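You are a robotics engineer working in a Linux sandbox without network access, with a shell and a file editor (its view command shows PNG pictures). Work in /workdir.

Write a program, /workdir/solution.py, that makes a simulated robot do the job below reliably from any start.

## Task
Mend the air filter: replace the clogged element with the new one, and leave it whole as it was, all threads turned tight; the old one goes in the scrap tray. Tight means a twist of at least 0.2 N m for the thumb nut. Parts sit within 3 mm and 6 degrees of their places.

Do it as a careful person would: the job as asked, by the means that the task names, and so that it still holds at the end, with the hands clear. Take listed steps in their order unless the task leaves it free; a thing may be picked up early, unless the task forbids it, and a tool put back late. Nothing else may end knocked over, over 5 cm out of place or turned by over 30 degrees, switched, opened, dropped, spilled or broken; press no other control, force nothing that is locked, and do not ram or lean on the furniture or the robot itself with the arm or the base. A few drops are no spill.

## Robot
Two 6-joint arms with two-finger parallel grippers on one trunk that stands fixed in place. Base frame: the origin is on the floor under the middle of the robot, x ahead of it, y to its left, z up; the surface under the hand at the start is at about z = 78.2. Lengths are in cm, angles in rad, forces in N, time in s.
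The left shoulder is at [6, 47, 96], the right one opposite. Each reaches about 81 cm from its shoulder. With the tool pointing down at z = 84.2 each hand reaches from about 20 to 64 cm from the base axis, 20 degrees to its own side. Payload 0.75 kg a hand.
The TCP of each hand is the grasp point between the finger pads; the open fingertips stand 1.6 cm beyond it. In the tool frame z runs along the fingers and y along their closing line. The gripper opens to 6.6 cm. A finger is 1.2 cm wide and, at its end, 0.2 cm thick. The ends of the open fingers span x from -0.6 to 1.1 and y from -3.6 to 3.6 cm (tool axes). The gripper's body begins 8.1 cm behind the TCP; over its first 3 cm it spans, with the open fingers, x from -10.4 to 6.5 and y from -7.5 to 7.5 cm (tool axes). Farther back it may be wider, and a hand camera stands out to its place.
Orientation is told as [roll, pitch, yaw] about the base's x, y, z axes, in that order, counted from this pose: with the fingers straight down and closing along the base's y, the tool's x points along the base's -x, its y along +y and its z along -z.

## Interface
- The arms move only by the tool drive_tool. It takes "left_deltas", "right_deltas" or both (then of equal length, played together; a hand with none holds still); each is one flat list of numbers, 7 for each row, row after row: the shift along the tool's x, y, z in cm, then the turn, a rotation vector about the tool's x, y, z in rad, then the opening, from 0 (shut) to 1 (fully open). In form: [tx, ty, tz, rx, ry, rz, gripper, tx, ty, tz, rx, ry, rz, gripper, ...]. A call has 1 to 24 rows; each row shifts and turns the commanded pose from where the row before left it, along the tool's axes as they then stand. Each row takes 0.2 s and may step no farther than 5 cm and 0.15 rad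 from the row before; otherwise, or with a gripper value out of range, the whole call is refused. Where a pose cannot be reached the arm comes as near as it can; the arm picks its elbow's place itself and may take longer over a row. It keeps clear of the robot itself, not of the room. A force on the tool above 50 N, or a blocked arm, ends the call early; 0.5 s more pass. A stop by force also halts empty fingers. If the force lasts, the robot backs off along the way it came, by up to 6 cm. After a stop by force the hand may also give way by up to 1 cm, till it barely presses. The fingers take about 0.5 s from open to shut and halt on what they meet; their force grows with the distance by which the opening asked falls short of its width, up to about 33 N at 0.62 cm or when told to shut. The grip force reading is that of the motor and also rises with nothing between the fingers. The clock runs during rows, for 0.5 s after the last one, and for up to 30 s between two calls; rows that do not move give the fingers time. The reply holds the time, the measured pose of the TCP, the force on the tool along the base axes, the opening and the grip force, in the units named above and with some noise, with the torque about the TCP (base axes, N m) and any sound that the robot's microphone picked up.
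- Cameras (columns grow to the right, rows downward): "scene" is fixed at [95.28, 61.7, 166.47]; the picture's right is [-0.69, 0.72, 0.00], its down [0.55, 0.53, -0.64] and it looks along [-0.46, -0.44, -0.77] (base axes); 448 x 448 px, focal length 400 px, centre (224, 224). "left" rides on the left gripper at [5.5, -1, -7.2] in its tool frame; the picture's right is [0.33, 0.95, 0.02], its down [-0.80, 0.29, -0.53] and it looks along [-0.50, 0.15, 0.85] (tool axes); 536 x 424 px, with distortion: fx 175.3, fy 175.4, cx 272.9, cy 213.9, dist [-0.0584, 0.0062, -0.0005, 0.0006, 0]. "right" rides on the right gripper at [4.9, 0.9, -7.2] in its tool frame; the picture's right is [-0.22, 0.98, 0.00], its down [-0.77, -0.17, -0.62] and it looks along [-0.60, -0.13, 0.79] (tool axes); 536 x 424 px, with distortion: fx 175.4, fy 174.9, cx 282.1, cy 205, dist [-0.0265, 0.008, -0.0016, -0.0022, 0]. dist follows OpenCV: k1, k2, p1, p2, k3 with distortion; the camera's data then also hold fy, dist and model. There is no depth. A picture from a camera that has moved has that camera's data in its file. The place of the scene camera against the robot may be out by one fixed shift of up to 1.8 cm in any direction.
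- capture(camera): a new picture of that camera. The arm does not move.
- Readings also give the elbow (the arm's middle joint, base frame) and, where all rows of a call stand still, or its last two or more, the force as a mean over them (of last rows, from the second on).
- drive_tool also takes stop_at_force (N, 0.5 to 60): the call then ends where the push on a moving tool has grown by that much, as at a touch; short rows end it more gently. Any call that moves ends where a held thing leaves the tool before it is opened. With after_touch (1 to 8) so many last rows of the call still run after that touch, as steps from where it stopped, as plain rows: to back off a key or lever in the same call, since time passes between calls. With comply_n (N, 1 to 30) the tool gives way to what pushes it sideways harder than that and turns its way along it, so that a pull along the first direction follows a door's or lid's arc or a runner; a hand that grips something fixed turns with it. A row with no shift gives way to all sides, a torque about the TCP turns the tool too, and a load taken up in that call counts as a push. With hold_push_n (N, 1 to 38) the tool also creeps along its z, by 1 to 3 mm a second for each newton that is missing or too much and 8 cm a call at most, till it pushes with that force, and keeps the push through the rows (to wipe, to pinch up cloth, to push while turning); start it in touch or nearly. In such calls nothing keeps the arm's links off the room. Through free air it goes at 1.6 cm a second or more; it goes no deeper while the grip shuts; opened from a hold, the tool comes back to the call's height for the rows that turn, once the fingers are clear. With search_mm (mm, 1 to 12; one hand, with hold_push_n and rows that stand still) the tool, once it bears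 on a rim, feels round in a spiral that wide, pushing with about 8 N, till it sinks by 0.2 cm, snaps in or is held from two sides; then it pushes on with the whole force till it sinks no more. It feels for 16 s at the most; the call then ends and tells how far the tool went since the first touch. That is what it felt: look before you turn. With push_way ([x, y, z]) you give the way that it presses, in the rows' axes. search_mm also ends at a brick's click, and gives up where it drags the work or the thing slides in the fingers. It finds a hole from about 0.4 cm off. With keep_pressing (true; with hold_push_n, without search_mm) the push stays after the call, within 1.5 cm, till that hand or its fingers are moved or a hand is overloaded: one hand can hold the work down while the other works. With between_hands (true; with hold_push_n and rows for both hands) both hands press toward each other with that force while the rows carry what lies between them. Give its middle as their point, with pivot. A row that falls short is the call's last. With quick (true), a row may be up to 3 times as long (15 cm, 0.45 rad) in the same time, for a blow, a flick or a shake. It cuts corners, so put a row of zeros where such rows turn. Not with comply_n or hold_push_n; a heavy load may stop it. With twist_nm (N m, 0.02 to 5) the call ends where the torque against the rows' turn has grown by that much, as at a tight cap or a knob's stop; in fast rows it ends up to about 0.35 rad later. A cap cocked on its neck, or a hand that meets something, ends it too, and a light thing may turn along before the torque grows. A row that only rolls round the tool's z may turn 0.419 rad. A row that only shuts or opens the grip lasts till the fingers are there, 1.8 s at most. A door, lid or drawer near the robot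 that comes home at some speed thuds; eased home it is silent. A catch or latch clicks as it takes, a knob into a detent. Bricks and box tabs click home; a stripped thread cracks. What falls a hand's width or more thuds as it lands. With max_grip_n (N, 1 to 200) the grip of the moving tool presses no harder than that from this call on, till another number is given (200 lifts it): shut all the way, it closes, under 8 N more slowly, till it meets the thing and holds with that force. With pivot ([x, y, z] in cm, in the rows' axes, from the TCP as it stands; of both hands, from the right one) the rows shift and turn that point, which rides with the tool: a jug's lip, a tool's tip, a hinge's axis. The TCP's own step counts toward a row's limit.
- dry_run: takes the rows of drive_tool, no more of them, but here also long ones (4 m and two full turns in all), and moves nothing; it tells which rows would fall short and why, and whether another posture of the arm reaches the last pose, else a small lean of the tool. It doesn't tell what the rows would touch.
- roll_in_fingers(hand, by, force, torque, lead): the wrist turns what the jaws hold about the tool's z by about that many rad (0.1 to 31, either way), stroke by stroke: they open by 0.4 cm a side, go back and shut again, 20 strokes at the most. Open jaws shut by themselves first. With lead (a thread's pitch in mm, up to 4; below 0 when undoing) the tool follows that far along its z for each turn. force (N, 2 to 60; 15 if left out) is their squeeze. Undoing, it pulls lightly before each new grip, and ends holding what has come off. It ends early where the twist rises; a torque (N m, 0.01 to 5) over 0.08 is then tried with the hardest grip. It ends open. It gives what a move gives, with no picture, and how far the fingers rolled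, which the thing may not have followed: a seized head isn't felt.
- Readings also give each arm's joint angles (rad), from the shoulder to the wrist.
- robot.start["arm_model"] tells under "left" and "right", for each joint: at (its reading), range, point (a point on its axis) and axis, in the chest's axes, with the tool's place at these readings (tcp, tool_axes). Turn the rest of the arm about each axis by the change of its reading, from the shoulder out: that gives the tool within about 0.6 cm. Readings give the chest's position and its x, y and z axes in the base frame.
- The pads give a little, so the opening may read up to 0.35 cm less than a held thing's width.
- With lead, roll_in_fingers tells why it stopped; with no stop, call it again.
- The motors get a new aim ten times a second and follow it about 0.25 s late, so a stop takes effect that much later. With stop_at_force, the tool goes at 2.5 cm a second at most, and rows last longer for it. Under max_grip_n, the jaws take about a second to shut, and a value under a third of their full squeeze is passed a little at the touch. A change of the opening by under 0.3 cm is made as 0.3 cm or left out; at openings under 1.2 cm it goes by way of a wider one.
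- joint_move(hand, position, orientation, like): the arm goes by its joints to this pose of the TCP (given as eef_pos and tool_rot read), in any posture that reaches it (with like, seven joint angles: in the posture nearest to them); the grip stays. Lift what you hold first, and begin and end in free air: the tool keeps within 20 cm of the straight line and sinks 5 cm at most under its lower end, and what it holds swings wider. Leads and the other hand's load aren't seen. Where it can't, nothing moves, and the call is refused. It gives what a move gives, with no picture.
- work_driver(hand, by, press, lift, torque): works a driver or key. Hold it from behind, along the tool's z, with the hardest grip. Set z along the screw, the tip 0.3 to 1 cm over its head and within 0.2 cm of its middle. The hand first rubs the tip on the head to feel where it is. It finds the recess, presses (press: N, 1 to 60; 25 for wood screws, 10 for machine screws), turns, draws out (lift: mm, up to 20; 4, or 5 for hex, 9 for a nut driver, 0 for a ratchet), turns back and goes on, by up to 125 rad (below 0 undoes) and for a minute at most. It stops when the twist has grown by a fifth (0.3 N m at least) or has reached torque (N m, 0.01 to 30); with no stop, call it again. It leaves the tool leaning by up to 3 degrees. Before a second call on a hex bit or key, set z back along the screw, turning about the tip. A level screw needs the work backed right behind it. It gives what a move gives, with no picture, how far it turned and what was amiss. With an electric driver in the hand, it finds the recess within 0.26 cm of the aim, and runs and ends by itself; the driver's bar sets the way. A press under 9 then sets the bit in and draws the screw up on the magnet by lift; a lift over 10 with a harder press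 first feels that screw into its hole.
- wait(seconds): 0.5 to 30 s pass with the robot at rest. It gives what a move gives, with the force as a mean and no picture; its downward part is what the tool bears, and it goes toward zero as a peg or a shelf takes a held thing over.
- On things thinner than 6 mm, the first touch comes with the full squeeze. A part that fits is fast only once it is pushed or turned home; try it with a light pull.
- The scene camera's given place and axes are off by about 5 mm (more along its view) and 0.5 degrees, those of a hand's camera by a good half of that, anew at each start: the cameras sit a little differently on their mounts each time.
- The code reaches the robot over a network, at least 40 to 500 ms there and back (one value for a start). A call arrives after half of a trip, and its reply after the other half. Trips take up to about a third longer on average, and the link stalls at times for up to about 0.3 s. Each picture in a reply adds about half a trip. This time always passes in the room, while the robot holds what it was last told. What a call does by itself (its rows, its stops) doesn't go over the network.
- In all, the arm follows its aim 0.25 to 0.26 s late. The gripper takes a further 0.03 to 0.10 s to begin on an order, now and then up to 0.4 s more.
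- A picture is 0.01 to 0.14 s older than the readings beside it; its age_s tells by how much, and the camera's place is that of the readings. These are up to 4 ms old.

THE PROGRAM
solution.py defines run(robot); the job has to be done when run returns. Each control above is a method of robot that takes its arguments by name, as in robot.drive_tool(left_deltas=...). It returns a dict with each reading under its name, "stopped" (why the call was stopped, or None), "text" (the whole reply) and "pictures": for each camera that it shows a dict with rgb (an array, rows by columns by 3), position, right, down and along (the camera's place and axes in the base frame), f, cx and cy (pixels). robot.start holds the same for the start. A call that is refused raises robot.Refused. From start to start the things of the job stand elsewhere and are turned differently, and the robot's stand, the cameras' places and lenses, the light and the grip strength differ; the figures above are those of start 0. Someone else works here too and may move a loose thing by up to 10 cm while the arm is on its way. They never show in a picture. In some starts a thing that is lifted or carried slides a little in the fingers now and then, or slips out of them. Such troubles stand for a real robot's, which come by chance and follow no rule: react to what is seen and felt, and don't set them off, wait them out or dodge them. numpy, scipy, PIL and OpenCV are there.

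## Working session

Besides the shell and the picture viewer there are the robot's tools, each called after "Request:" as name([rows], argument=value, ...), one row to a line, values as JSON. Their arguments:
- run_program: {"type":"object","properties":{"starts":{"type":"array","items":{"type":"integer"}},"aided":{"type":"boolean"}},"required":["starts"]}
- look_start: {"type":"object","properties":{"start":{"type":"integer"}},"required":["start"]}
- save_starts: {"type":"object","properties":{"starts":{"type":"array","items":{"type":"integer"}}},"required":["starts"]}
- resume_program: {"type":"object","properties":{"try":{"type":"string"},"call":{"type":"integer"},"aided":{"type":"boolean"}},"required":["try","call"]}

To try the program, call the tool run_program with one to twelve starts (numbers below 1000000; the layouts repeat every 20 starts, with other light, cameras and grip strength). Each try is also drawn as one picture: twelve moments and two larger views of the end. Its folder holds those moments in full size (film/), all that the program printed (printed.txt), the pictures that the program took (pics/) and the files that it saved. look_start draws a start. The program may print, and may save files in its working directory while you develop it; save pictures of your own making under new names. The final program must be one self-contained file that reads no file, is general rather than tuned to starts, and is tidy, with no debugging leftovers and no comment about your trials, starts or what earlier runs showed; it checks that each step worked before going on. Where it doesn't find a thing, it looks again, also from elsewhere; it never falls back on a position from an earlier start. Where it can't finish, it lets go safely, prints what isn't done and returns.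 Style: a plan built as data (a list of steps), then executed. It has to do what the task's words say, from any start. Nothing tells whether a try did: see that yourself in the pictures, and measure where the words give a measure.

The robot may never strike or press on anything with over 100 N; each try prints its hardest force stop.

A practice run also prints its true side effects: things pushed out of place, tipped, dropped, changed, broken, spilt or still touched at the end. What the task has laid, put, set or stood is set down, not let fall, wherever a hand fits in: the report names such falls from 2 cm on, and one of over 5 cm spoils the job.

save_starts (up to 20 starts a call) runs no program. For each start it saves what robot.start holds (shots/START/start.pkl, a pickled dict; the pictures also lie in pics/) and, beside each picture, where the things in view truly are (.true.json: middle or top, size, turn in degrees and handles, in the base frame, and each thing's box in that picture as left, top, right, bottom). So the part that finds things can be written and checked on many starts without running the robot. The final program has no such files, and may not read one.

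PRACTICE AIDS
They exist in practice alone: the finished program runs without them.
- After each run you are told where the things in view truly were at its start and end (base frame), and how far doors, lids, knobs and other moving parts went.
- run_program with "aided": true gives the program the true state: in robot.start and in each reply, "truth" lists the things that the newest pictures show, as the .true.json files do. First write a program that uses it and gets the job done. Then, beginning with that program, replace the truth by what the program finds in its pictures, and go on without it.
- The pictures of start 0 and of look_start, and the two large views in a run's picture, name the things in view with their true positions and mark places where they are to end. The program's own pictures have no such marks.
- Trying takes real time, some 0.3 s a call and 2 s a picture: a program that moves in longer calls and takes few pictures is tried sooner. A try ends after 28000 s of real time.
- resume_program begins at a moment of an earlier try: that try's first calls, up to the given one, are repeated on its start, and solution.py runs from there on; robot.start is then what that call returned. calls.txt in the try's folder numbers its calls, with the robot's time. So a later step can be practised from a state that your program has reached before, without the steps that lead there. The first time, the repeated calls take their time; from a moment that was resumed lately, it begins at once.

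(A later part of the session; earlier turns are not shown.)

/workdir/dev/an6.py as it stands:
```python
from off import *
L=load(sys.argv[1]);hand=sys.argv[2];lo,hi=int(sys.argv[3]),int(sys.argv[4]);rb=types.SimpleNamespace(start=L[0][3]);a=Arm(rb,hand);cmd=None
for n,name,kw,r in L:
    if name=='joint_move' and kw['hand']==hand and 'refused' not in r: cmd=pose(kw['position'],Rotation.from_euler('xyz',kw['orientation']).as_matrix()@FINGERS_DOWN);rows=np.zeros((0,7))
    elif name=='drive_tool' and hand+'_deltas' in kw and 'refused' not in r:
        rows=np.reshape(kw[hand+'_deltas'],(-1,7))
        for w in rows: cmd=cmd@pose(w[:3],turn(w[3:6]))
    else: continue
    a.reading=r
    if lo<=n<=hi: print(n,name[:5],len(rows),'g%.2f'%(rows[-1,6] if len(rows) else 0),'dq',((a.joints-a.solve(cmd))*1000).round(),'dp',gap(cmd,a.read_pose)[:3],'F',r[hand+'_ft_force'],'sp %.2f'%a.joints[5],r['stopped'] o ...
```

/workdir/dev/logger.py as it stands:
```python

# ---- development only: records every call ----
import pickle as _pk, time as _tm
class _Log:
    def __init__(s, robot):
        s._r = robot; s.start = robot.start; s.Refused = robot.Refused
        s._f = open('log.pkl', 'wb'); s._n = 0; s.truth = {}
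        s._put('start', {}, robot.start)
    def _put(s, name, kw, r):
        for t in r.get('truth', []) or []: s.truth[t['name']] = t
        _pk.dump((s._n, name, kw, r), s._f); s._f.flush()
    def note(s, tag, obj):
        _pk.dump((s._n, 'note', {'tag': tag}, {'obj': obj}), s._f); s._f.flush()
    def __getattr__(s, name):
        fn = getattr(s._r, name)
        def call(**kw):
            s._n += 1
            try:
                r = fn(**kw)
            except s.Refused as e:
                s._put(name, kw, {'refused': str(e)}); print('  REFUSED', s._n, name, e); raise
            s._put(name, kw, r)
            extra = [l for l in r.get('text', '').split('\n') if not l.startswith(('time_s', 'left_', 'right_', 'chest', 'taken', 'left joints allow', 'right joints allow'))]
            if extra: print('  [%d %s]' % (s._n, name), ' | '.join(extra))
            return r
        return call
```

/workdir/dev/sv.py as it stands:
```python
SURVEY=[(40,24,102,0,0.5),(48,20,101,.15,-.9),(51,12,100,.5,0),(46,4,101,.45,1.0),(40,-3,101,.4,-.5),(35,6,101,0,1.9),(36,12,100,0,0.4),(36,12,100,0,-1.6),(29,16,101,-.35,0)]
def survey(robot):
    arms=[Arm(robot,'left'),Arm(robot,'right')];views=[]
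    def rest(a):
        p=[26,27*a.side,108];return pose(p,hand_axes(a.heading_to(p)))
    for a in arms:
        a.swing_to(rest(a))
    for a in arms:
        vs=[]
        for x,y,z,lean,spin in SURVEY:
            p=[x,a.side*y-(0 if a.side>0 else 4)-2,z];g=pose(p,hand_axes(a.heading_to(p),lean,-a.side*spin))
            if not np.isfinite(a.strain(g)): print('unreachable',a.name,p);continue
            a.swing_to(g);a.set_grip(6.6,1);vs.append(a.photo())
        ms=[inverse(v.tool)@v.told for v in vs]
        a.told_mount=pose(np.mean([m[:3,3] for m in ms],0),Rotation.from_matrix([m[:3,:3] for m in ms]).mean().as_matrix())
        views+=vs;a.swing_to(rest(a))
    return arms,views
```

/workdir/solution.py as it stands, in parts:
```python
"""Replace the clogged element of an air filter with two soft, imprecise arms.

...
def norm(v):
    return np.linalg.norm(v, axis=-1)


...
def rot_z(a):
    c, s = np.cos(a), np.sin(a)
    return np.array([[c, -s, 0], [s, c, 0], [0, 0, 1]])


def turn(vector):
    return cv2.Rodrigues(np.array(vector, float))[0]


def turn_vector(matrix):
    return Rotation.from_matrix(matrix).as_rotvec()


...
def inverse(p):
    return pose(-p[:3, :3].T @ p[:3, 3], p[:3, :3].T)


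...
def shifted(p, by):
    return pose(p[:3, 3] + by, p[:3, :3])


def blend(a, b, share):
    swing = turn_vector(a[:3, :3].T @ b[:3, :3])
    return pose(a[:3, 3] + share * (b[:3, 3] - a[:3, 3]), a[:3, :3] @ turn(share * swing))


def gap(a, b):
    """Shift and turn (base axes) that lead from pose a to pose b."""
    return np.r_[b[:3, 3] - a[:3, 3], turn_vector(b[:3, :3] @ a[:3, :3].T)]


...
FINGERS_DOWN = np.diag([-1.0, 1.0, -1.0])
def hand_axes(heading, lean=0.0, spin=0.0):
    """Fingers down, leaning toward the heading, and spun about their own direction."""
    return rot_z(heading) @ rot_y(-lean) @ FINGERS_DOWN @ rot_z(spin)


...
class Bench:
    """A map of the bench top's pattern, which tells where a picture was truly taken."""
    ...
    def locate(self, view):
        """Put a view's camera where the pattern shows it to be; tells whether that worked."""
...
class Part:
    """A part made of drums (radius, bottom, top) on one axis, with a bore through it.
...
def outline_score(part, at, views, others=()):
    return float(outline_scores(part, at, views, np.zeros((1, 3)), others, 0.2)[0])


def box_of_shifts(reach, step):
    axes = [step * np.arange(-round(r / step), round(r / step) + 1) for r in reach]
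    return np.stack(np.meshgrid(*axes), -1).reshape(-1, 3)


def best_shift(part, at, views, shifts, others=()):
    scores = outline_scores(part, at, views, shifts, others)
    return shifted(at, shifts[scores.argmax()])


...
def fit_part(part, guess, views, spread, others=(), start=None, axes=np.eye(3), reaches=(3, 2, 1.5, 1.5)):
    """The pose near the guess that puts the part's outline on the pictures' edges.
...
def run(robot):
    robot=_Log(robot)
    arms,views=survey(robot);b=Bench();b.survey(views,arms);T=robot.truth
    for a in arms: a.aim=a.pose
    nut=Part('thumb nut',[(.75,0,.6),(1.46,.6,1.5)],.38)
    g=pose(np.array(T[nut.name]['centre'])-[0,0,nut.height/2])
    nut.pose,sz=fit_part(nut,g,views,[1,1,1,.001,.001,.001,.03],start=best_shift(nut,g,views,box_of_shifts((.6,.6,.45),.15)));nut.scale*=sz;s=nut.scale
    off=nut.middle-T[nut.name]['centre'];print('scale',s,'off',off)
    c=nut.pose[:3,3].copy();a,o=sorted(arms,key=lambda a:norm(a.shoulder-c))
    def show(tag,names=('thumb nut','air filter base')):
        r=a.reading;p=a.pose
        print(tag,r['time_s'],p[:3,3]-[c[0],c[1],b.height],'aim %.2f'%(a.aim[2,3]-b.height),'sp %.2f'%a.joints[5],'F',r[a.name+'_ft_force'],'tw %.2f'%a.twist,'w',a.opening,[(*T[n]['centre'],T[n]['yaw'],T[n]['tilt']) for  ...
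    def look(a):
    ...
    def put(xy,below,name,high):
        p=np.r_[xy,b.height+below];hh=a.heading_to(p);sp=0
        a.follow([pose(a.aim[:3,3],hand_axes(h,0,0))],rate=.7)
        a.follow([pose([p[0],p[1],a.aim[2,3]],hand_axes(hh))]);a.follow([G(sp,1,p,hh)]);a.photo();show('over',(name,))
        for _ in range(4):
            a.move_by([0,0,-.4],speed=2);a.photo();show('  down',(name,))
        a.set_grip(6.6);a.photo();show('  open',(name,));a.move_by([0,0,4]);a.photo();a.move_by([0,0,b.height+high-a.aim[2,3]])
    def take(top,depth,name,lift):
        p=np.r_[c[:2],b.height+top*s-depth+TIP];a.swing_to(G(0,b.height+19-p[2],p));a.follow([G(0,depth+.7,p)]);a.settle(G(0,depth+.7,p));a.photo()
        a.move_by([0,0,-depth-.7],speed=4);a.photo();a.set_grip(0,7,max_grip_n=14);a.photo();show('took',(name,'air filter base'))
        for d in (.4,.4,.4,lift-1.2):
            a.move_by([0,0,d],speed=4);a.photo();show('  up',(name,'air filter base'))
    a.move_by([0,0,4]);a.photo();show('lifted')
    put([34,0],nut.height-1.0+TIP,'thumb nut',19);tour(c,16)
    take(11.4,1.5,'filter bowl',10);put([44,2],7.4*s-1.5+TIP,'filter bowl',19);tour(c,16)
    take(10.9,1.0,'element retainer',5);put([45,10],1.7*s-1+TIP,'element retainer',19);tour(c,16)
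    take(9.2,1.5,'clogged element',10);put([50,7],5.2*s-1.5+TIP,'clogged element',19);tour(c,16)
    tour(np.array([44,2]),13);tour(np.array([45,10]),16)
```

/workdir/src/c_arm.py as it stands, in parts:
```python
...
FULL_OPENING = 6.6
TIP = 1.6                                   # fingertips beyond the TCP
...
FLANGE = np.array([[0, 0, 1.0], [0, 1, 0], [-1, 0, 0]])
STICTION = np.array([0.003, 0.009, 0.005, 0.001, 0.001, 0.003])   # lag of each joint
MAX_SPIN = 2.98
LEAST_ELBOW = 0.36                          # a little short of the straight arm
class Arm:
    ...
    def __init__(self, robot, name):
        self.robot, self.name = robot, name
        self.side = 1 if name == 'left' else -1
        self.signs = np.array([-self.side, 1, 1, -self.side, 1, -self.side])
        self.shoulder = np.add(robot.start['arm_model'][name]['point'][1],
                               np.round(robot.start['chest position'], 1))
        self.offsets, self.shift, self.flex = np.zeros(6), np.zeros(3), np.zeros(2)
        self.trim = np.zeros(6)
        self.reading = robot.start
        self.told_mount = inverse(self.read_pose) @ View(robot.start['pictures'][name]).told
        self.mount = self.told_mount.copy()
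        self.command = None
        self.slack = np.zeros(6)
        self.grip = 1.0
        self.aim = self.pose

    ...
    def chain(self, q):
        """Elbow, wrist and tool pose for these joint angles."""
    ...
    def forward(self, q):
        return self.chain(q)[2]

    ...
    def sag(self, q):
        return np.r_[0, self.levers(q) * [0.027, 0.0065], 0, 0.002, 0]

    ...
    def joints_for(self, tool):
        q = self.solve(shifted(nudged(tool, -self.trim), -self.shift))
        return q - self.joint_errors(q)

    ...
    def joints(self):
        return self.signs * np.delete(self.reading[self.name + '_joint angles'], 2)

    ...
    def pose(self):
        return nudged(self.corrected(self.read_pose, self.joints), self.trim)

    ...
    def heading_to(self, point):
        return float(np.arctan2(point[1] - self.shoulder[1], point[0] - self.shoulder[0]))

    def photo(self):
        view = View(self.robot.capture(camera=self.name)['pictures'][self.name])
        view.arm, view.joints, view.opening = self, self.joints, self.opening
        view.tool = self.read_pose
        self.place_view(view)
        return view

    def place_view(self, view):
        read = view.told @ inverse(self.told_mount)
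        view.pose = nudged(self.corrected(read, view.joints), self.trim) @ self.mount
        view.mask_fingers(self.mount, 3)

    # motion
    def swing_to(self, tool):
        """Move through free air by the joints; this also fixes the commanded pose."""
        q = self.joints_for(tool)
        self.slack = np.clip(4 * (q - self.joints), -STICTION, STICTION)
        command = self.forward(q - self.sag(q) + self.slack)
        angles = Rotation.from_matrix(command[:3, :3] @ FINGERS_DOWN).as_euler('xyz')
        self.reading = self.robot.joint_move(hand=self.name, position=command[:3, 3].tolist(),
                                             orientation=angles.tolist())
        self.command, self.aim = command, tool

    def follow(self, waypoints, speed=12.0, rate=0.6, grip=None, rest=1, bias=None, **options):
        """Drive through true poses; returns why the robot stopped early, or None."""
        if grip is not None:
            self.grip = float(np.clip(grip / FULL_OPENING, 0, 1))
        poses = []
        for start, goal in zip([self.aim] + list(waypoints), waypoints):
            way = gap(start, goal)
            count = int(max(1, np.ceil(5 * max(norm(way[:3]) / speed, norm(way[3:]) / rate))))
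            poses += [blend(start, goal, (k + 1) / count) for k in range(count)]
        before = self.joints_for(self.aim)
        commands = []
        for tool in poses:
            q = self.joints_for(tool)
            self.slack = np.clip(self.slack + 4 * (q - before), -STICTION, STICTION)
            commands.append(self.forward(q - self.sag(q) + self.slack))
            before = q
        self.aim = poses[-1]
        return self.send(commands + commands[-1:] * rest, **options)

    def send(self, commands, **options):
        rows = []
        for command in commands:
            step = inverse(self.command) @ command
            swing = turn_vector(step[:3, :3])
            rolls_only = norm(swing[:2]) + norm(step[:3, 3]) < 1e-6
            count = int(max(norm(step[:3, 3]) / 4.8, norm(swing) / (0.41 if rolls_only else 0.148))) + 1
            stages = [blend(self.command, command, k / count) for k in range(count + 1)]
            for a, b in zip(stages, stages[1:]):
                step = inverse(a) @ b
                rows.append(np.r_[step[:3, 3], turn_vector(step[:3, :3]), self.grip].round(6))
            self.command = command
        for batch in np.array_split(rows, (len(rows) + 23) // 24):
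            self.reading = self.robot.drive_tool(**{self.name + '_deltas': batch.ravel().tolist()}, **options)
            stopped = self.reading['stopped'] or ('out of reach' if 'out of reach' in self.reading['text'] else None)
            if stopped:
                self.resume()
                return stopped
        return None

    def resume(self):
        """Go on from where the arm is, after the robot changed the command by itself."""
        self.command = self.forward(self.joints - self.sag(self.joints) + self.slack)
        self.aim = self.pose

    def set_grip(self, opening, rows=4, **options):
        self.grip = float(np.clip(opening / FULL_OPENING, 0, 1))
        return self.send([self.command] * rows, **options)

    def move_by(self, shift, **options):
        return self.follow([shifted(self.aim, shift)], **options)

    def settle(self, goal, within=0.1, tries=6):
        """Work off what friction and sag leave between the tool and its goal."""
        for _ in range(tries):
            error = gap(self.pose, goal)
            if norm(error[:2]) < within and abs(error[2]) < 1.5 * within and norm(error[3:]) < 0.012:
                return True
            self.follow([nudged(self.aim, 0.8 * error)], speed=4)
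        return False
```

View /workdir/pics/a.png

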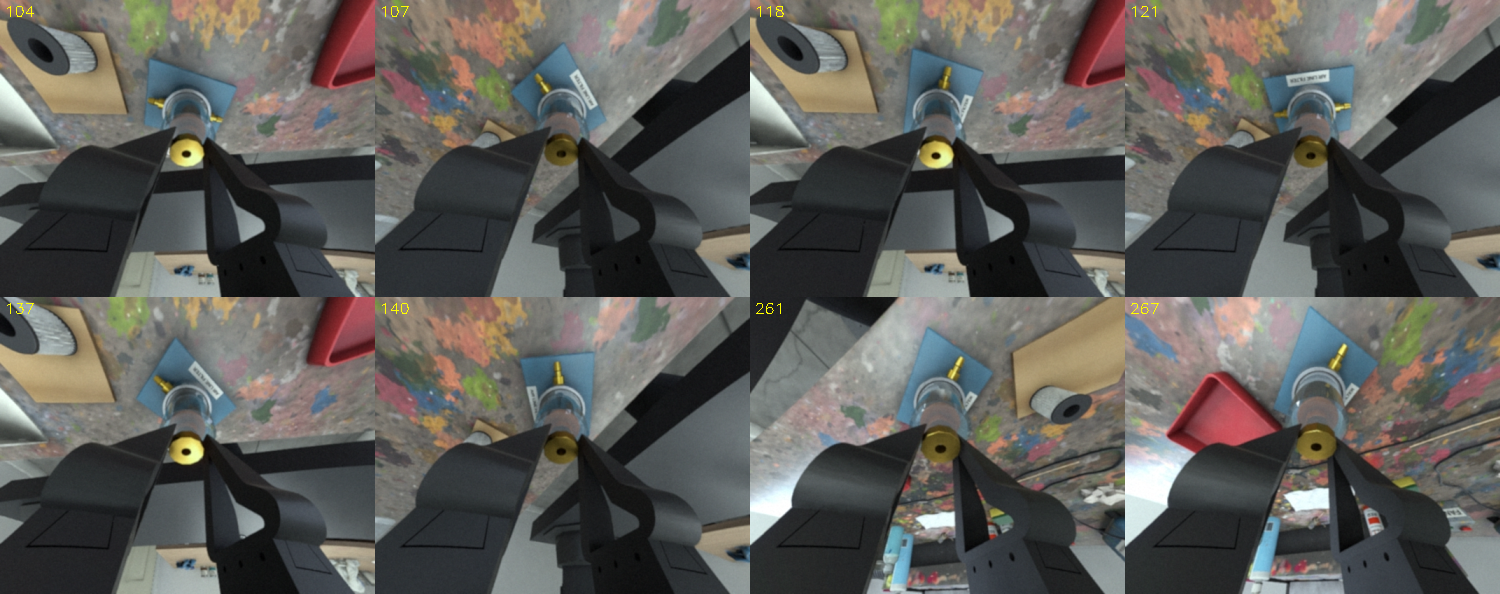

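```bash
cd /workdir && python3 - <<'EOF'
s=open('src/c_arm.py').read()
s=s.replace("""STICTION = np.array([0.003, 0.009, 0.005, 0.001, 0.001, 0.003])   # lag of each joint
""","""STICTION = np.array([0.003, 0.010, 0.006, 0.001, 0.002, 0.005])   # lag of each joint
STIFFNESS = 27500.0                         # of shoulder, elbow and wrist, N cm per rad
""")
s=s.replace("""        self.slack = np.zeros(6)
        self.grip""","""        self.lags = np.array([-STICTION, STICTION])     # of each joint, going back and forth
        self.ways = np.zeros(6)                         # -1 to 1: how each joint last moved
        self.press = 0.0
        self.grip""")
i=s.index("    # motion")
s=s[:i]+'''    # motion
    def command_for(self, q):
        """What to tell the soft arm so that it comes to these angles and presses as wanted."""
        elbow, wrist, tool = self.chain(q)
        levers = (tool[:3, 3] - [self.shoulder, elbow, wrist]) @ rot_z(q[0])[:, 0]
        lag = self.lags.mean(0) + self.ways * (self.lags[1] - self.lags[0]) / 2
        return self.forward(q - self.sag(q) + lag + np.insert(levers, [0, 2, 3], 0) * self.press / STIFFNESS)

    def swing_to(self, tool):
        """Move through free air by the joints; this also fixes the commanded pose."""
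        q = self.joints_for(tool)
        self.ways, self.press = np.clip(4 * (q - self.joints) / STICTION, -1, 1), 0.0
        command = self.command_for(q)
        angles = Rotation.from_matrix(command[:3, :3] @ FINGERS_DOWN).as_euler('xyz')
        self.reading = self.robot.joint_move(
            hand=self.name, position=command[:3, 3].tolist(), orientation=angles.tolist(),
            like=np.insert(self.signs * q, 2, 0).tolist())
        self.command, self.aim = command, tool

    def follow(self, waypoints, speed=12.0, rate=0.6, press=0.0, rest=1, **options):
        """Drive through true poses; returns why the robot stopped early, or None."""
        self.press = press
        if press:
            self.ways[1:3] = 1
        before, commands = self.joints_for(self.aim), []
        for goal in waypoints:
            way = gap(self.aim, goal)
            count = int(max(1, np.ceil(5 * max(norm(way[:3]) / speed, norm(way[3:]) / rate))))
            for k in range(count):
                q = self.joints_for(blend(self.aim, goal, (k + 1) / count))
                self.ways = np.clip(self.ways + 4 * (q - before) / STICTION, -1, 1)
                commands.append(self.command_for(q))
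                before = q
            self.aim = goal
        rows = []
        for command in commands:
            start, way = self.command, gap(self.command, command)
            count = int(max(norm(way[:3]) / 4.8, norm(way[3:]) / 0.146)) + 1
            for k in range(count):
                step = inverse(self.command) @ blend(start, command, (k + 1) / count)
                rows.append(self.row(step[:3, 3], turn_vector(step[:3, :3])))
        return self.send(rows + [self.row()] * rest, **options)

    def row(self, shift=(0, 0, 0), swing=(0, 0, 0)):
        """One row for drive_tool, rounded as the robot takes it."""
        shift, swing = np.round(shift, 2), np.round(swing, 3)
        self.command = self.command @ pose(shift, turn(swing))
        return np.r_[shift, swing, round(self.grip, 3)]

    def send(self, rows, **options):
        for batch in np.array_split(rows, (len(rows) + 23) // 24):
            self.reading = self.robot.drive_tool(**{self.name + '_deltas': batch.ravel().tolist()}, **options)
            stopped = self.reading['stopped'] or ('out of reach' if 'out of reach' in self.reading['text'] else None)
            if stopped:
                self.command, self.aim = self.read_pose, self.pose
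                return stopped
        return None

    def move_by(self, shift, **options):
        return self.follow([shifted(self.aim, shift)], **options)

    def roll_to(self, spin, rate=2.0, **options):
        """Turn the last joint alone."""
        angle = spin - self.joints_for(self.aim)[5]
        count = int(5 * abs(angle) / rate) + 1
        self.aim = self.aim @ pose(axes=rot_z(angle))
        rows = [self.row(swing=(0, 0, angle / count)) for _ in range(count)]
        return self.send(rows + [self.row()], **options)

    def set_grip(self, opening, **options):
        self.grip = float(np.clip(opening / FULL_OPENING, 0, 1))
        return self.send([self.row()], **options)

    def settle(self, within=0.06, tries=5):
        """In free air, learn what the joints still lag and work it off."""
        for _ in range(tries):
            error = gap(self.pose, self.aim)
            if norm(error[:2]) < within and abs(error[2]) < 1.5 * within and norm(error[3:5]) < 0.01:
                return
            misses = self.joints_for(self.aim) - self.joints_for(self.pose)
            for j in np.flatnonzero(abs(misses) > [0.0006, 0.0006, 0.0008, 0.001, 0.001, 0.01]):
                if abs(self.ways[j]) == 1:
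                    self.lags[int(self.ways[j] > 0), j] += misses[j]
                self.ways[j] = np.sign(misses[j])
            usual = np.array([-STICTION, STICTION])
            self.lags = np.clip(self.lags, usual - STICTION - 0.005, usual + STICTION + 0.005)
            self.follow([self.aim])
'''
open('src/c_arm.py','w').write(s)
s=open('dev/logger.py').read()
s=s.replace("'left joints allow',","'stops so far', 'left joints allow',")
open('dev/logger.py','w').write(s)
s=open('dev/sv.py').read().replace("a.set_grip(6.6,1)","a.set_grip(6.6)")
open('dev/sv.py','w').write(s)
EOF
cat > dev/e5.py <<'EOF'

np.set_printoptions(precision=2,suppress=True,linewidth=200)
def run(robot):
    robot=_Log(robot)
    arms,views=survey(robot);b=Bench();b.survey(views,arms);T=robot.truth
    for a in arms: a.aim=a.pose
    nut=Part('thumb nut',[(.75,0,.6),(1.46,.6,1.5)],.38)
    g=pose(np.array(T[nut.name]['centre'])-[0,0,nut.height/2])
    nut.pose,sz=fit_part(nut,g,views,[1,1,1,.001,.001,.001,.03],start=best_shift(nut,g,views,box_of_shifts((.6,.6,.45),.15)));nut.scale*=sz;s=nut.scale
    off=nut.middle-T[nut.name]['centre'];print('scale',s,'off',off)
    c=nut.pose[:3,3].copy();a,o=sorted(arms,key=lambda a:norm(a.shoulder-c))
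    def show(tag,names=('thumb nut','air filter base')):
        r=a.reading;p=a.pose
        print(tag,robot._n,r['time_s'],p[:3,3]-[c[0],c[1],b.height],'aim %.2f'%(a.aim[2,3]-b.height),'sp %.2f'%a.joints[5],'F',r[a.name+'_ft_force'],'tw %.2f'%a.twist,'w',a.opening,[(*T[n]['centre'],T[n]['yaw'],T[n]['tilt']) for n in names])
    def look(a):
        v=a.photo();ok=b.locate(v);return v
    h=a.heading_to(c);D=np.array([0,0,nut.height-1.15+TIP]);z=c+D
    def G(spin,dz=0,z=None,h=h): return pose(z+[0,0,dz],hand_axes(h,0,spin))
    a.swing_to(G(2.7,7,z));a.follow([G(2.7,2,z)]);a.settle()
    a.move_by([0,0,-2],speed=3);a.settle();still=0
    for k in range(14):
        a.set_grip(0,max_grip_n=200);show('shut')
        a.follow([a.aim],press=10 if k==0 else 2)
        if k==0:
            for sp in (.03,.06,.1,.2):
                a.roll_to(2.7-sp);a.photo();show('  crack')
        a.roll_to(-2.7);a.photo();show('  rolled')
        a.follow([a.aim]);a.set_grip(5);v=look(a)
        a.roll_to(2.7);v2=look(a);last=nut.pose[2,3]
        nut.pose,_=fit_part(nut,nut.pose,[v,v2],[.3,.3,.3,.001,.001,.001,.0001],start=best_shift(nut,nut.pose,[v,v2],box_of_shifts((.5,.5,.3),.1)));print('  nut fit',nut.pose[:3,3]-c,round(outline_score(nut,nut.pose,[v,v2]),2))
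        z=nut.pose[:3,3]+D;a.swing_to(G(2.7,0,z));show('  sync');a.settle()
        still=still+1 if nut.pose[2,3]-last<.03 else 0
        if still==2: break
    print((a.lags*1000).round())
    a.set_grip(0)
    for _ in range(3): a.move_by([0,0,.4]);a.photo();show('  pull')
    if T['thumb nut']['centre'][2]-T['air filter base']['centre'][2]<6.8:
        a.move_by([0,0,-1.2]);a.set_grip(6.6);return
    c[:2]=nut.pose[:2,3]
    def tour(at,height):
        for dx,dy,lean,spin in ((-7,0,.9,0),(-3,0,.2,0),(0,0,0,2.2),(0,0,0,-1.5)):
            a.swing_to(pose(np.r_[at[:2],b.height+height]+rot_z(h)@[dx,dy,0],hand_axes(h,lean,spin)));a.set_grip(6.6);a.photo()
    def put(xy,below,name,high):
        p=np.r_[xy,b.height+below];hh=a.heading_to(p);sp=0
        a.roll_to(0)
        a.follow([pose([p[0],p[1],a.aim[2,3]],hand_axes(hh))]);a.follow([G(sp,.8,p,hh)]);a.photo();show('over',(name,))
        for _ in range(3):
            a.move_by([0,0,-.4],speed=2);a.photo();show('  down',(name,))
        a.move_by([0,0,.3]);a.set_grip(6.6);a.photo();show('  open',(name,));a.move_by([0,0,3]);a.photo();a.roll_to(2);a.photo();a.roll_to(-2);a.photo();a.roll_to(0);a.move_by([0,0,b.height+high-a.aim[2,3]])
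    def take(top,depth,name,lift):
        p=np.r_[c[:2],b.height+top*s-depth+TIP];a.swing_to(G(0,b.height+19-p[2],p));a.follow([G(0,depth+.7,p)]);a.settle();a.photo()
        a.move_by([0,0,-depth-.7],speed=4);a.photo();a.set_grip(0,max_grip_n=14);a.photo();show('took',(name,'air filter base'))
        for d in (.4,.4,.4,lift-1.2):
            a.move_by([0,0,d],speed=4);a.photo();show('  up',(name,'air filter base'))
    a.move_by([0,0,3]);a.photo();show('lifted')
    put([34,0],nut.height-1.15+TIP,'thumb nut',19);tour(c,16)
    take(11.4,1.5,'filter bowl',10);put([44,2],7.4*s-1.5+TIP,'filter bowl',19);tour(c,16)
    take(10.9,1.0,'element retainer',5);put([45,13],1.7*s-1+TIP,'element retainer',19);tour(c,16)
    take(9.2,1.5,'clogged element',10);put([53,9],5.2*s-1.5+TIP,'clogged element',19);tour(c,16)
EOF
cat src/*.py dev/logger.py dev/sv.py dev/e5.py > solution.py; python3 -c "import ast;ast.parse(open('/workdir/solution.py').read())"
```

```text
(no output)
```

Request:
run_program(starts=[25], aided=true)

```text
start 25: the program ran to its end; ended at 531 s after 357 calls; force stops 0; side effects: none; picture: runs/010_start25/film.png
truly, at the start (base frame, cm): air filter base middle [34.3, 11.6, 84.6], turned -112.0 degrees; new element middle [42.0, 24.1, 81.9], turned 45.0 degrees; element retainer middle [34.3, 11.6, 88.1], turned -112.0 degrees; filter bowl middle [34.3, 11.6, 85.9], turned -112.0 degrees; thumb nut middle [34.3, 11.6, 90.2], turned -86.0 degrees; clogged element middle [34.3, 11.6, 84.8], turned -112.0 degrees; scrap top [41.4, -13.0, 79.0], turned -83.0 degrees; scrap tray middle [41.4, -13.0, 80.2], turned -83.0 degrees; spares board middle [39.6, 26.9, 79.1], turned -98.0 degrees; air filter leaflet middle [42.5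, 57.6, 92.2], turned -102.0 degrees; used cotton swab middle [62.2, 21.5, 78.8], turned -89.0 degrees; airbrush needle stop middle [56.0, -27.4, 79.2], turned to 0.0 degrees (shut 0.0, open 360.0); mixing cup middle [62.0, 44.0, 80.6], turned -70.0 degrees
truly, at the end (base frame, cm): air filter base middle [34.3, 11.6, 84.6], turned -112.0 degrees; new element middle [42.0, 24.1, 81.9], turned 45.0 degrees; element retainer middle [45.1, 13.4, 79.4], turned -101.0 degrees; filter bowl middle [44.0, 2.4, 82.1], turned -110.0 degrees; thumb nut middle [33.7, 0.7, 79.3], turned 14.0 degrees; clogged element middle [53.1, 9.3, 81.1], turned -99.0 degrees; scrap top [41.4, -13.0, 79.0], turned -83.0 degrees; spares board middle [39.6, 26.9, 79.1], turned -98.0 degrees; scrap tray middle [41.4, -13.0, 80.2], turned -83.0 degrees; used cotton swab middle [62.2, 21.5, 78.8], turned -89.0 degrees; air hose middle [65.5, 12.0, 79.5]; airbrush needle stop middle [56.0, -27.4, 79.2], turned to 0.0 degrees (shut 0.0, open 360.0); airbrush middle [55.0, -33.8, 79.5], turned -87.0 degrees; sponge middle [76.5, 10.3, 80.2]; mixing cup middle [62.0, 44.0, 80.6], turned -70.0 degrees
truly, parts that move: airbrush needle stop turns from 0 (shut) to 360 (open) degrees: 0 at the start, 0 to 0 on the way, 0 at the end; airbrush air button slides from 0 (shut) to 2 (open) mm: -0 at the start, -0 to -0 on the way, -0 at the end; airbrush paint lever turns from 0 (shut) to 22 (open) degrees: -0 at the start, -0 to -0 on the way, -0 at the end
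, 1.8, -4.8] tw 0.03 w 3.65 [(34.4, 11.6, 88.7, -113.0, 0), (34.3, 11.6, 84.6, -112.0, 0)]
  up 271 403.7 [-0.09  0.18 11.57] aim 11.65 sp 0.01 F [0.7, 0.0, -4.1] tw -0.04 w 3.65 [(34.4, 11.6, 89.1, -113.0, 0), (34.3, 11.6, 84.6, -112.0, 0)]
  up 273 405.5 [-0.14  0.18 11.92] aim 12.05 sp 0.01 F [-0.7, 0.6, -3.4] tw -0.02 w 3.65 [(34.4, 11.6, 89.5, -113.0, 0), (34.3, 11.6, 84.6, -112.0, 0)]
  up 275 408.2 [-0.04  0.03 15.87] aim 15.85 sp 0.01 F [-0.4, 0.2, -3.8] tw -0.09 w 3.65 [(34.4, 11.4, 93.5, -113.0, 1), (34.3, 11.6, 84.6, -112.0, 0)]
over 279 414.5 [10.72  1.92  2.82] aim 3.00 sp -0.00 F [1.1, -1.5, 2.1] tw -0.01 w 3.65 [(45.1, 13.3, 80.3, -101.0, 0)]
  down 281 416.6 [10.66  2.01  2.51] aim 2.60 sp -0.00 F [-0.1, -1.4, 1.5] tw 0.01 w 3.65 [(45.1, 13.4, 80.0, -101.0, 0)]
  down 283 418.6 [10.64  2.04  2.11] aim 2.20 sp -0.00 F [0.9, -0.9, 1.5] tw -0.00 w 3.65 [(45.1, 13.4, 79.6, -101.0, 0)]
  down 285 420.6 [10.68  1.99  1.88] aim 1.80 sp -0.00 F [1.0, -0.2, 5.2] tw -0.02 w 3.65 [(45.1, 13.4, 79.4, -101.0, 0)]
  open 288 423.9 [10.56  2.08  2.03] aim 2.10 sp -0.00 F [1.5, -0.6, -3.6] tw 0.05 w 6.56 [(45.1, 13.4, 79.4, -101.0, 0)]
took 316 470.1 [-0.07  0.09  8.82] aim 8.75 sp 0.00 F [0.2, 0.2, 2.6] tw -0.06 w 3.52 [(34.3, 11.6, 84.8, -112.0, 0), (34.3, 11.6, 84.6, -112.0, 0)]
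  up 318 472.0 [-0.06  0.04  9.24] aim 9.15 sp 0.01 F [3.2, -0.7, -3.2] tw -0.05 w 3.52 [(34.3, 11.5, 85.3, -112.0, 0), (34.3, 11.6, 84.6, -112.0, 0)]
  up 320 473.9 [-0.07  0.03  9.52] aim 9.55 sp 0.01 F [0.6, 0.3, -2.8] tw -0.09 w 3.52 [(34.3, 11.5, 85.6, -112.0, 0), (34.3, 11.6, 84.6, -112.0, 0)]
  up 322 475.8 [-0.06  0.03  9.91] aim 9.95 sp 0.01 F [0.3, 0.1, -3.9] tw -0.07 w 3.52 [(34.3, 11.5, 85.9, -112.0, 0), (34.3, 11.6, 84.6, -112.0, 0)]
  up 324 479.6 [-0.07 -0.08 18.71] aim 18.75 sp 0.01 F [0.3, -0.3, -3.6] tw 0.03 w 3.52 [(34.4, 11.4, 94.8, -112.0, 0), (34.3, 11.6, 84.6, -112.0, 0)]
over 328 486.4 [18.64 -2.09  6.28] aim 5.79 sp -0.00 F [-0.1, 0.0, 1.6] tw -0.01 w 3.52 [(53.1, 9.4, 82.2, -99.0, 1)]
  down 330 488.5 [18.54 -1.99  5.53] aim 5.39 sp -0.00 F [-4.6, 3.7, 0.7] tw -0.01 w 3.52 [(52.9, 9.5, 81.5, -99.0, 0)]
  down 332 490.5 [18.66 -2.1   6.28] aim 4.99 sp -0.00 F [-1.1, 1.2, 1.1] tw 0.06 w 3.52 [(53.1, 9.3, 82.2, -99.0, 1)]
  down 334 492.5 [18.71 -2.16  6.07] aim 4.59 sp -0.00 F [-1.8, -0.2, 1.8] tw 0.03 w 3.52 [(53.1, 9.3, 82.0, -99.0, 1)]
  open 337 495.6 [18.61 -2.07  5.02] aim 4.89 sp -0.00 F [-3.7, 2.4, 0.3] tw 0.04 w 6.6 [(53.1, 9.3, 81.1, -99.0, 0)]
```

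```bash
cd /workdir && cut -c1-190 runs/010_start25/printed.txt | head -72; python3 dev/an6.py runs/010_start25 left 322 338
```

```text
scale 0.9399684491715024 off [ 0.14 -0.42 -0.18]
shut 69 100.9 [ 0.02  0.01 12.74] aim 12.66 sp 2.70 F [-0.8, 1.8, 1.7] tw 0.06 w 2.71 [(34.3, 11.6, 90.2, -86.0, 0), (34.3, 11.6, 84.6, -112.0, 0)]
  crack 72 103.5 [ 0.04  0.01 12.73] aim 12.66 sp 2.68 F [0.1, -0.1, 14.4] tw -0.07 w 2.71 [(34.3, 11.6, 90.2, -85.0, 0), (34.3, 11.6, 84.6, -112.0, 0)]
  crack 74 105.4 [ 0.04  0.01 12.73] aim 12.66 sp 2.66 F [0.2, 0.7, 14.7] tw -0.07 w 2.71 [(34.3, 11.6, 90.2, -84.0, 0), (34.3, 11.6, 84.6, -112.0, 0)]
  crack 76 107.2 [ 0.04  0.01 12.73] aim 12.66 sp 2.61 F [-0.1, 1.5, 14.8] tw -0.05 w 2.71 [(34.3, 11.6, 90.2, -81.0, 0), (34.3, 11.6, 84.6, -112.0, 0)]
  crack 78 109.0 [ 0.04  0.01 12.73] aim 12.66 sp 2.52 F [1.7, -0.5, 15.1] tw -0.10 w 2.71 [(34.3, 11.6, 90.2, -76.0, 0), (34.3, 11.6, 84.6, -112.0, 0)]
  rolled 80 113.3 [ 0.07  0.03 12.81] aim 12.66 sp -2.69 F [-0.1, 0.0, 14.7] tw -0.07 w 2.71 [(34.3, 11.6, 90.3, -137.0, 0), (34.3, 11.6, 84.6, -112.0, 0)]
  nut fit [0.01 0.03 0.12] 0.76
  sync 86 124.0 [-0.02 -0.01 12.74] aim 12.78 sp 2.70 F [3.0, -3.9, -0.5] tw -0.08 w 5.02 [(34.3, 11.6, 90.3, -137.0, 0), (34.3, 11.6, 84.6, -112.0, 0)]
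shut 87 125.3 [ 0.03  0.04 12.76] aim 12.78 sp 2.70 F [2.2, -2.4, -0.4] tw -0.10 w 2.66 [(34.3, 11.6, 90.3, -137.0, 0), (34.3, 11.6, 84.6, -112.0, 0)]
  rolled 90 130.5 [ 0.07  0.03 12.87] aim 12.78 sp -2.70 F [-0.5, 0.7, 8.6] tw -0.15 w 2.66 [(34.3, 11.6, 90.4, 172.0, 0), (34.3, 11.6, 84.6, -112.0, 0)]
  nut fit [0.   0.03 0.21] 0.76
  sync 96 140.8 [ 0.01  0.09 12.77] aim 12.87 sp 2.71 F [1.0, -2.1, -2.0] tw 0.05 w 4.97 [(34.3, 11.6, 90.4, 172.0, 0), (34.3, 11.6, 84.6, -112.0, 0)]
shut 100 146.4 [-0.02  0.09 12.79] aim 12.87 sp 2.70 F [-4.5, 4.3, 0.2] tw -0.01 w 2.66 [(34.3, 11.6, 90.4, 172.0, 0), (34.3, 11.6, 84.6, -112.0, 0)]
  rolled 103 151.5 [ 0.06  0.14 12.89] aim 12.87 sp -2.69 F [-0.5, -1.2, 7.5] tw -0.13 w 2.66 [(34.3, 11.6, 90.5, 121.0, 0), (34.3, 11.6, 84.6, -112.0, 0)]
  nut fit [0.01 0.03 0.33] 0.76
  sync 109 161.5 [-0.04  0.13 12.85] aim 12.99 sp 2.70 F [1.4, -0.6, -2.3] tw -0.04 w 4.95 [(34.3, 11.6, 90.5, 121.0, 0), (34.3, 11.6, 84.6, -112.0, 0)]
shut 111 164.7 [ 0.05  0.03 13.05] aim 12.99 sp 2.70 F [-0.5, 1.9, 0.8] tw -0.08 w 2.71 [(34.3, 11.6, 90.5, 121.0, 0), (34.3, 11.6, 84.6, -112.0, 0)]
  rolled 114 169.8 [ 0.06  0.05 13.15] aim 12.99 sp -2.71 F [-2.5, 4.8, 6.1] tw -0.10 w 2.71 [(34.3, 11.6, 90.6, 70.0, 0), (34.3, 11.6, 84.6, -112.0, 0)]
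  nut fit [0.01 0.03 0.43] 0.77
  sync 120 180.3 [-0.06  0.08 13.12] aim 13.09 sp 2.71 F [1.8, -3.2, -2.1] tw 0.10 w 5.02 [(34.3, 11.6, 90.6, 70.0, 0), (34.3, 11.6, 84.6, -112.0, 0)]
shut 123 184.6 [ 0.02  0.02 13.02] aim 13.09 sp 2.71 F [-0.6, 0.2, 1.5] tw 0.02 w 2.68 [(34.3, 11.6, 90.6, 70.0, 0), (34.3, 11.6, 84.6, -112.0, 0)]
  rolled 126 189.8 [ 0.06  0.04 13.13] aim 13.09 sp -2.69 F [0.6, -2.0, 9.7] tw -0.14 w 2.68 [(34.3, 11.6, 90.7, 20.0, 0), (34.3, 11.6, 84.6, -112.0, 0)]
  nut fit [0.01 0.03 0.54] 0.78
  sync 132 200.2 [-0.05  0.1  13.22] aim 13.19 sp 2.71 F [1.2, -0.5, -2.6] tw -0.08 w 4.99 [(34.3, 11.6, 90.7, 20.0, 0), (34.3, 11.6, 84.6, -112.0, 0)]
shut 135 204.1 [ 0.03  0.01 13.04] aim 13.19 sp 2.70 F [-4.5, 5.0, 0.4] tw -0.01 w 2.64 [(34.3, 11.6, 90.7, 20.0, 0), (34.3, 11.6, 84.6, -112.0, 0)]
  rolled 138 209.3 [ 0.04  0.06 13.11] aim 13.19 sp -2.69 F [2.0, -3.4, 5.7] tw -0.05 w 2.64 [(34.3, 11.6, 90.8, -31.0, 1), (34.3, 11.6, 84.6, -112.0, 0)]
  nut fit [0.02 0.02 0.59] 0.76
  sync 144 219.3 [ 0.02  0.13 13.16] aim 13.25 sp 2.70 F [3.4, -3.8, -1.9] tw 0.08 w 5.04 [(34.4, 11.6, 90.8, -31.0, 0), (34.3, 11.6, 84.6, -112.0, 0)]
shut 146 222.0 [ 0.05 -0.   13.26] aim 13.25 sp 2.70 F [3.9, -4.7, -0.6] tw 0.08 w 2.71 [(34.4, 11.6, 90.8, -32.0, 0), (34.3, 11.6, 84.6, -112.0, 0)]
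  rolled 149 227.2 [ 0.05  0.04 13.24] aim 13.25 sp -2.70 F [-0.2, 3.4, 7.9] tw -0.10 w 2.71 [(34.3, 11.6, 90.8, -82.0, 0), (34.3, 11.6, 84.6, -112.0, 0)]
  nut fit [ 0.01 -0.02  0.62] 0.78
  sync 155 237.2 [-0.01  0.01 13.36] aim 13.27 sp 2.70 F [-0.4, 0.0, -3.0] tw -0.01 w 4.99 [(34.3, 11.6, 90.8, -82.0, 0), (34.3, 11.6, 84.6, -112.0, 0)]
shut 156 239.0 [-0.02  0.02 13.52] aim 13.27 sp 2.70 F [-0.6, 1.0, -0.7] tw 0.06 w 2.71 [(34.3, 11.6, 90.9, -82.0, 0), (34.3, 11.6, 84.6, -112.0, 0)]
  rolled 159 244.2 [ 0.05  0.07 13.39] aim 13.27 sp -2.69 F [-0.8, -0.2, 8.3] tw -0.10 w 2.71 [(34.3, 11.6, 90.8, -133.0, 0), (34.3, 11.6, 84.6, -112.0, 0)]
  nut fit [ 0.02 -0.01  0.62] 0.75
  sync 165 254.3 [ 0.12 -0.08 13.38] aim 13.27 sp 2.70 F [4.8, -5.6, -0.1] tw -0.07 w 5.02 [(34.4, 11.6, 90.8, -133.0, 0), (34.3, 11.6, 84.6, -112.0, 0)]
[[ -4. -12.  -8.  -1.   3.  -5.]
 [  5.  13.   6.   1.   4.   5.]]
  pull 172 262.7 [-0.05  0.05 13.53] aim 13.67 sp 2.70 F [0.6, -1.0, -2.7] tw 0.03 w 2.64 [(34.3, 11.6, 91.1, -133.0, 0), (34.3, 11.6, 84.6, -112.0, 0)]
  pull 174 264.5 [-0.09  0.08 14.03] aim 14.07 sp 2.70 F [0.5, -0.2, -4.4] tw -0.02 w 2.64 [(34.3, 11.6, 91.6, -133.0, 0), (34.3, 11.6, 84.6, -112.0, 0)]
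  pull 176 266.3 [-0.02 -0.01 14.49] aim 14.47 sp 2.70 F [0.0, -0.3, -3.4] tw -0.04 w 2.64 [(34.4, 11.5, 92.1, -133.0, 0), (34.3, 11.6, 84.6, -112.0, 0)]
lifted 178 268.4 [-0.09  0.04 17.39] aim 17.47 sp 2.70 F [0.2, 0.6, -2.8] tw -0.01 w 2.64 [(34.3, 11.6, 95.0, -133.0, 0), (34.3, 11.6, 84.6, -112.0, 0)]
over 182 276.1 [ -0.53 -11.02   2.72] aim 2.66 sp 0.00 F [0.8, -0.4, 0.8] tw 0.03 w 2.64 [(33.7, 0.7, 80.3, 14.0, 1)]
  down 184 278.1 [ -0.52 -11.03   2.23] aim 2.26 sp 0.00 F [0.3, -0.8, 1.3] tw -0.00 w 2.64 [(33.7, 0.6, 79.8, 14.0, 1)]
  down 186 280.0 [ -0.5  -11.04   1.86] aim 1.86 sp 0.00 F [0.6, -1.0, 1.9] tw -0.00 w 2.64 [(33.7, 0.6, 79.4, 14.0, 1)]
  down 188 282.0 [ -0.5  -11.04   1.75] aim 1.46 sp 0.00 F [0.6, 0.6, 4.9] tw 0.02 w 2.64 [(33.7, 0.6, 79.3, 14.0, 1)]
  open 191 285.1 [ -0.53 -11.04   1.94] aim 1.76 sp 0.01 F [-0.7, 0.2, -1.2] tw 0.06 w 6.6 [(33.7, 0.7, 79.3, 14.0, 0)]
took 219 330.7 [-0.05  0.09 10.77] aim 10.82 sp 0.00 F [0.4, 1.0, 1.4] tw 0.04 w 5.13 [(34.3, 11.6, 85.9, -112.0, 0), (34.3, 11.6, 84.6, -112.0, 0)]
  up 221 332.5 [-0.1   0.09 11.3 ] aim 11.22 sp 0.00 F [0.2, 0.1, -3.4] tw -0.03 w 5.13 [(34.3, 11.6, 86.4, -112.0, 0), (34.3, 11.6, 84.6, -112.0, 0)]
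  up 223 334.4 [-0.11  0.13 11.63] aim 11.62 sp 0.00 F [0.4, 0.4, -3.7] tw -0.05 w 5.13 [(34.2, 11.6, 86.7, -112.0, 0), (34.3, 11.6, 84.6, -112.0, 0)]
  up 225 336.2 [-0.11  0.12 12.01] aim 12.02 sp 0.00 F [0.2, -0.4, -3.1] tw -0.04 w 5.13 [(34.2, 11.6, 87.1, -112.0, 0), (34.3, 11.6, 84.6, -112.0, 0)]
  up 227 340.1 [-0.13  0.04 20.79] aim 20.82 sp 0.00 F [0.5, 0.1, -3.3] tw -0.03 w 5.13 [(34.3, 11.5, 95.9, -112.0, 0), (34.3, 11.6, 84.6, -112.0, 0)]
over 231 346.5 [ 9.56 -9.05  7.64] aim 7.86 sp -0.00 F [10.3, -12.2, -1.1] tw -0.02 w 5.13 [(43.9, 2.4, 82.7, -110.0, 1)]
  down 233 348.4 [ 9.55 -9.05  7.03] aim 7.46 sp -0.00 F [8.8, -11.4, -0.5] tw -0.03 w 5.13 [(43.9, 2.4, 82.1, -110.0, 0)]
  down 235 350.4 [ 9.55 -9.04  7.03] aim 7.06 sp -0.00 F [8.4, -9.4, 4.5] tw -0.01 w 5.13 [(43.9, 2.4, 82.1, -110.0, 0)]
  down 237 352.4 [ 9.59 -9.08  6.99] aim 6.66 sp -0.00 F [-3.4, 3.2, 5.7] tw 0.00 w 5.13 [(43.9, 2.4, 82.1, -110.0, 0)]
  open 240 355.4 [ 9.61 -9.1   7.34] aim 6.96 sp -0.00 F [-6.1, 6.8, -0.6] tw 0.09 w 6.6 [(44.0, 2.4, 82.1, -110.0, 0)]
took 267 400.0 [-0.17  0.22 10.5 ] aim 10.85 sp 0.01 F [0.0, 1.4, 1.2] tw -0.03 w 3.65 [(34.3, 11.6, 88.1, -113.0, 0), (34.3, 11.6, 84.6, -112.0, 0)]
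  up 269 401.9 [-0.11  0.16 11.13] aim 11.25 sp 0.01 F [-0.7, 1.8, -4.8] tw 0.03 w 3.65 [(34.4, 11.6, 88.7, -113.0, 0), (34.3, 11.6, 84.6, -112.0, 0)]
  up 271 403.7 [-0.09  0.18 11.57] aim 11.65 sp 0.01 F [0.7, 0.0, -4.1] tw -0.04 w 3.65 [(34.4, 11.6, 89.1, -113.0, 0), (34.3, 11.6, 84.6, -112.0, 0)]
  up 273 405.5 [-0.14  0.18 11.92] aim 12.05 sp 0.01 F [-0.7, 0.6, -3.4] tw -0.02 w 3.65 [(34.4, 11.6, 89.5, -113.0, 0), (34.3, 11.6, 84.6, -112.0, 0)]
  up 275 408.2 [-0.04  0.03 15.87] aim 15.85 sp 0.01 F [-0.4, 0.2, -3.8] tw -0.09 w 3.65 [(34.4, 11.4, 93.5, -113.0, 1), (34.3, 11.6, 84.6, -112.0, 0)]
over 279 414.5 [10.72  1.92  2.82] aim 3.00 sp -0.00 F [1.1, -1.5, 2.1] tw -0.01 w 3.65 [(45.1, 13.3, 80.3, -101.0, 0)]
  down 281 416.6 [10.66  2.01  2.51] aim 2.60 sp -0.00 F [-0.1, -1.4, 1.5] tw 0.01 w 3.65 [(45.1, 13.4, 80.0, -101.0, 0)]
  down 283 418.6 [10.64  2.04  2.11] aim 2.20 sp -0.00 F [0.9, -0.9, 1.5] tw -0.00 w 3.65 [(45.1, 13.4, 79.6, -101.0, 0)]
  down 285 420.6 [10.68  1.99  1.88] aim 1.80 sp -0.00 F [1.0, -0.2, 5.2] tw -0.02 w 3.65 [(45.1, 13.4, 79.4, -101.0, 0)]
  open 288 423.9 [10.56  2.08  2.03] aim 2.10 sp -0.00 F [1.5, -0.6, -3.6] tw 0.05 w 6.56 [(45.1, 13.4, 79.4, -101.0, 0)]
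took 316 470.1 [-0.07  0.09  8.82] aim 8.75 sp 0.00 F [0.2, 0.2, 2.6] tw -0.06 w 3.52 [(34.3, 11.6, 84.8, -112.0, 0), (34.3, 11.6, 84.6, -112.0, 0)]
  up 318 472.0 [-0.06  0.04  9.24] aim 9.15 sp 0.01 F [3.2, -0.7, -3.2] tw -0.05 w 3.52 [(34.3, 11.5, 85.3, -112.0, 0), (34.3, 11.6, 84.6, -112.0, 0)]
  up 320 473.9 [-0.07  0.03  9.52] aim 9.55 sp 0.01 F [0.6, 0.3, -2.8] tw -0.09 w 3.52 [(34.3, 11.5, 85.6, -112.0, 0), (34.3, 11.6, 84.6, -112.0, 0)]
  up 322 475.8 [-0.06  0.03  9.91] aim 9.95 sp 0.01 F [0.3, 0.1, -3.9] tw -0.07 w 3.52 [(34.3, 11.5, 85.9, -112.0, 0), (34.3, 11.6, 84.6, -112.0, 0)]
323 drive 12 g0.00 dq [ 2. 37. 12. -1. -0.  2.] dp [-0.05  0.25 -1.98] F [0.3, -0.3, -3.6] sp 0.01 
325 drive 2 g0.00 dq [ 2. 37. 12. -1. -0.  2.] dp [-0.05  0.25 -1.98] F [0.1, -0.2, -3.6] sp 0.01 
326 drive 9 g0.00 dq [ -3. -14.  67.   1. -29.   4.] dp [-0.23  0.   -1.13] F [-4.9, 3.8, -1.2] sp -0.00 
327 drive 7 g0.00 dq [ -3. -13.  54.  -0. -27.   2.] dp [-0.24  0.05 -0.8 ] F [-0.1, 0.0, 1.6] sp -0.00 
329 drive 3 g0.00 dq [ -3.  -8.  59.  -0. -23.   2.] dp [-0.4   0.18 -1.16] F [-4.6, 3.7, 0.7] sp -0.00 
331 drive 3 g0.00 dq [ -3.  31. -20.  -0.  19.   1.] dp [-0.37  0.14 -1.16] F [-1.1, 1.2, 1.1] sp -0.00 
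333 drive 3 g0.00 dq [ -3.  53. -71.  -0.  45.   2.] dp [-0.33  0.09 -0.98] F [-1.8, -0.2, 1.8] sp -0.00 
335 drive 2 g0.00 dq [-3. 14.  9. -0. -2.  1.] dp [-0.29  0.07 -1.07] F [0.5, -1.4, 3.4] sp -0.00 
336 drive 1 g1.00 dq [-3. 19.  6. -0.  6.  1.] dp [-0.4   0.15 -1.19] F [-3.7, 2.4, 0.3] sp -0.00 
338 drive 3 g1.00 dq [-3. 38. 16.  2. -2.  2.] dp [-0.45  0.25 -2.72] F [0.7, 0.2, -2.3] sp -0.00 
```

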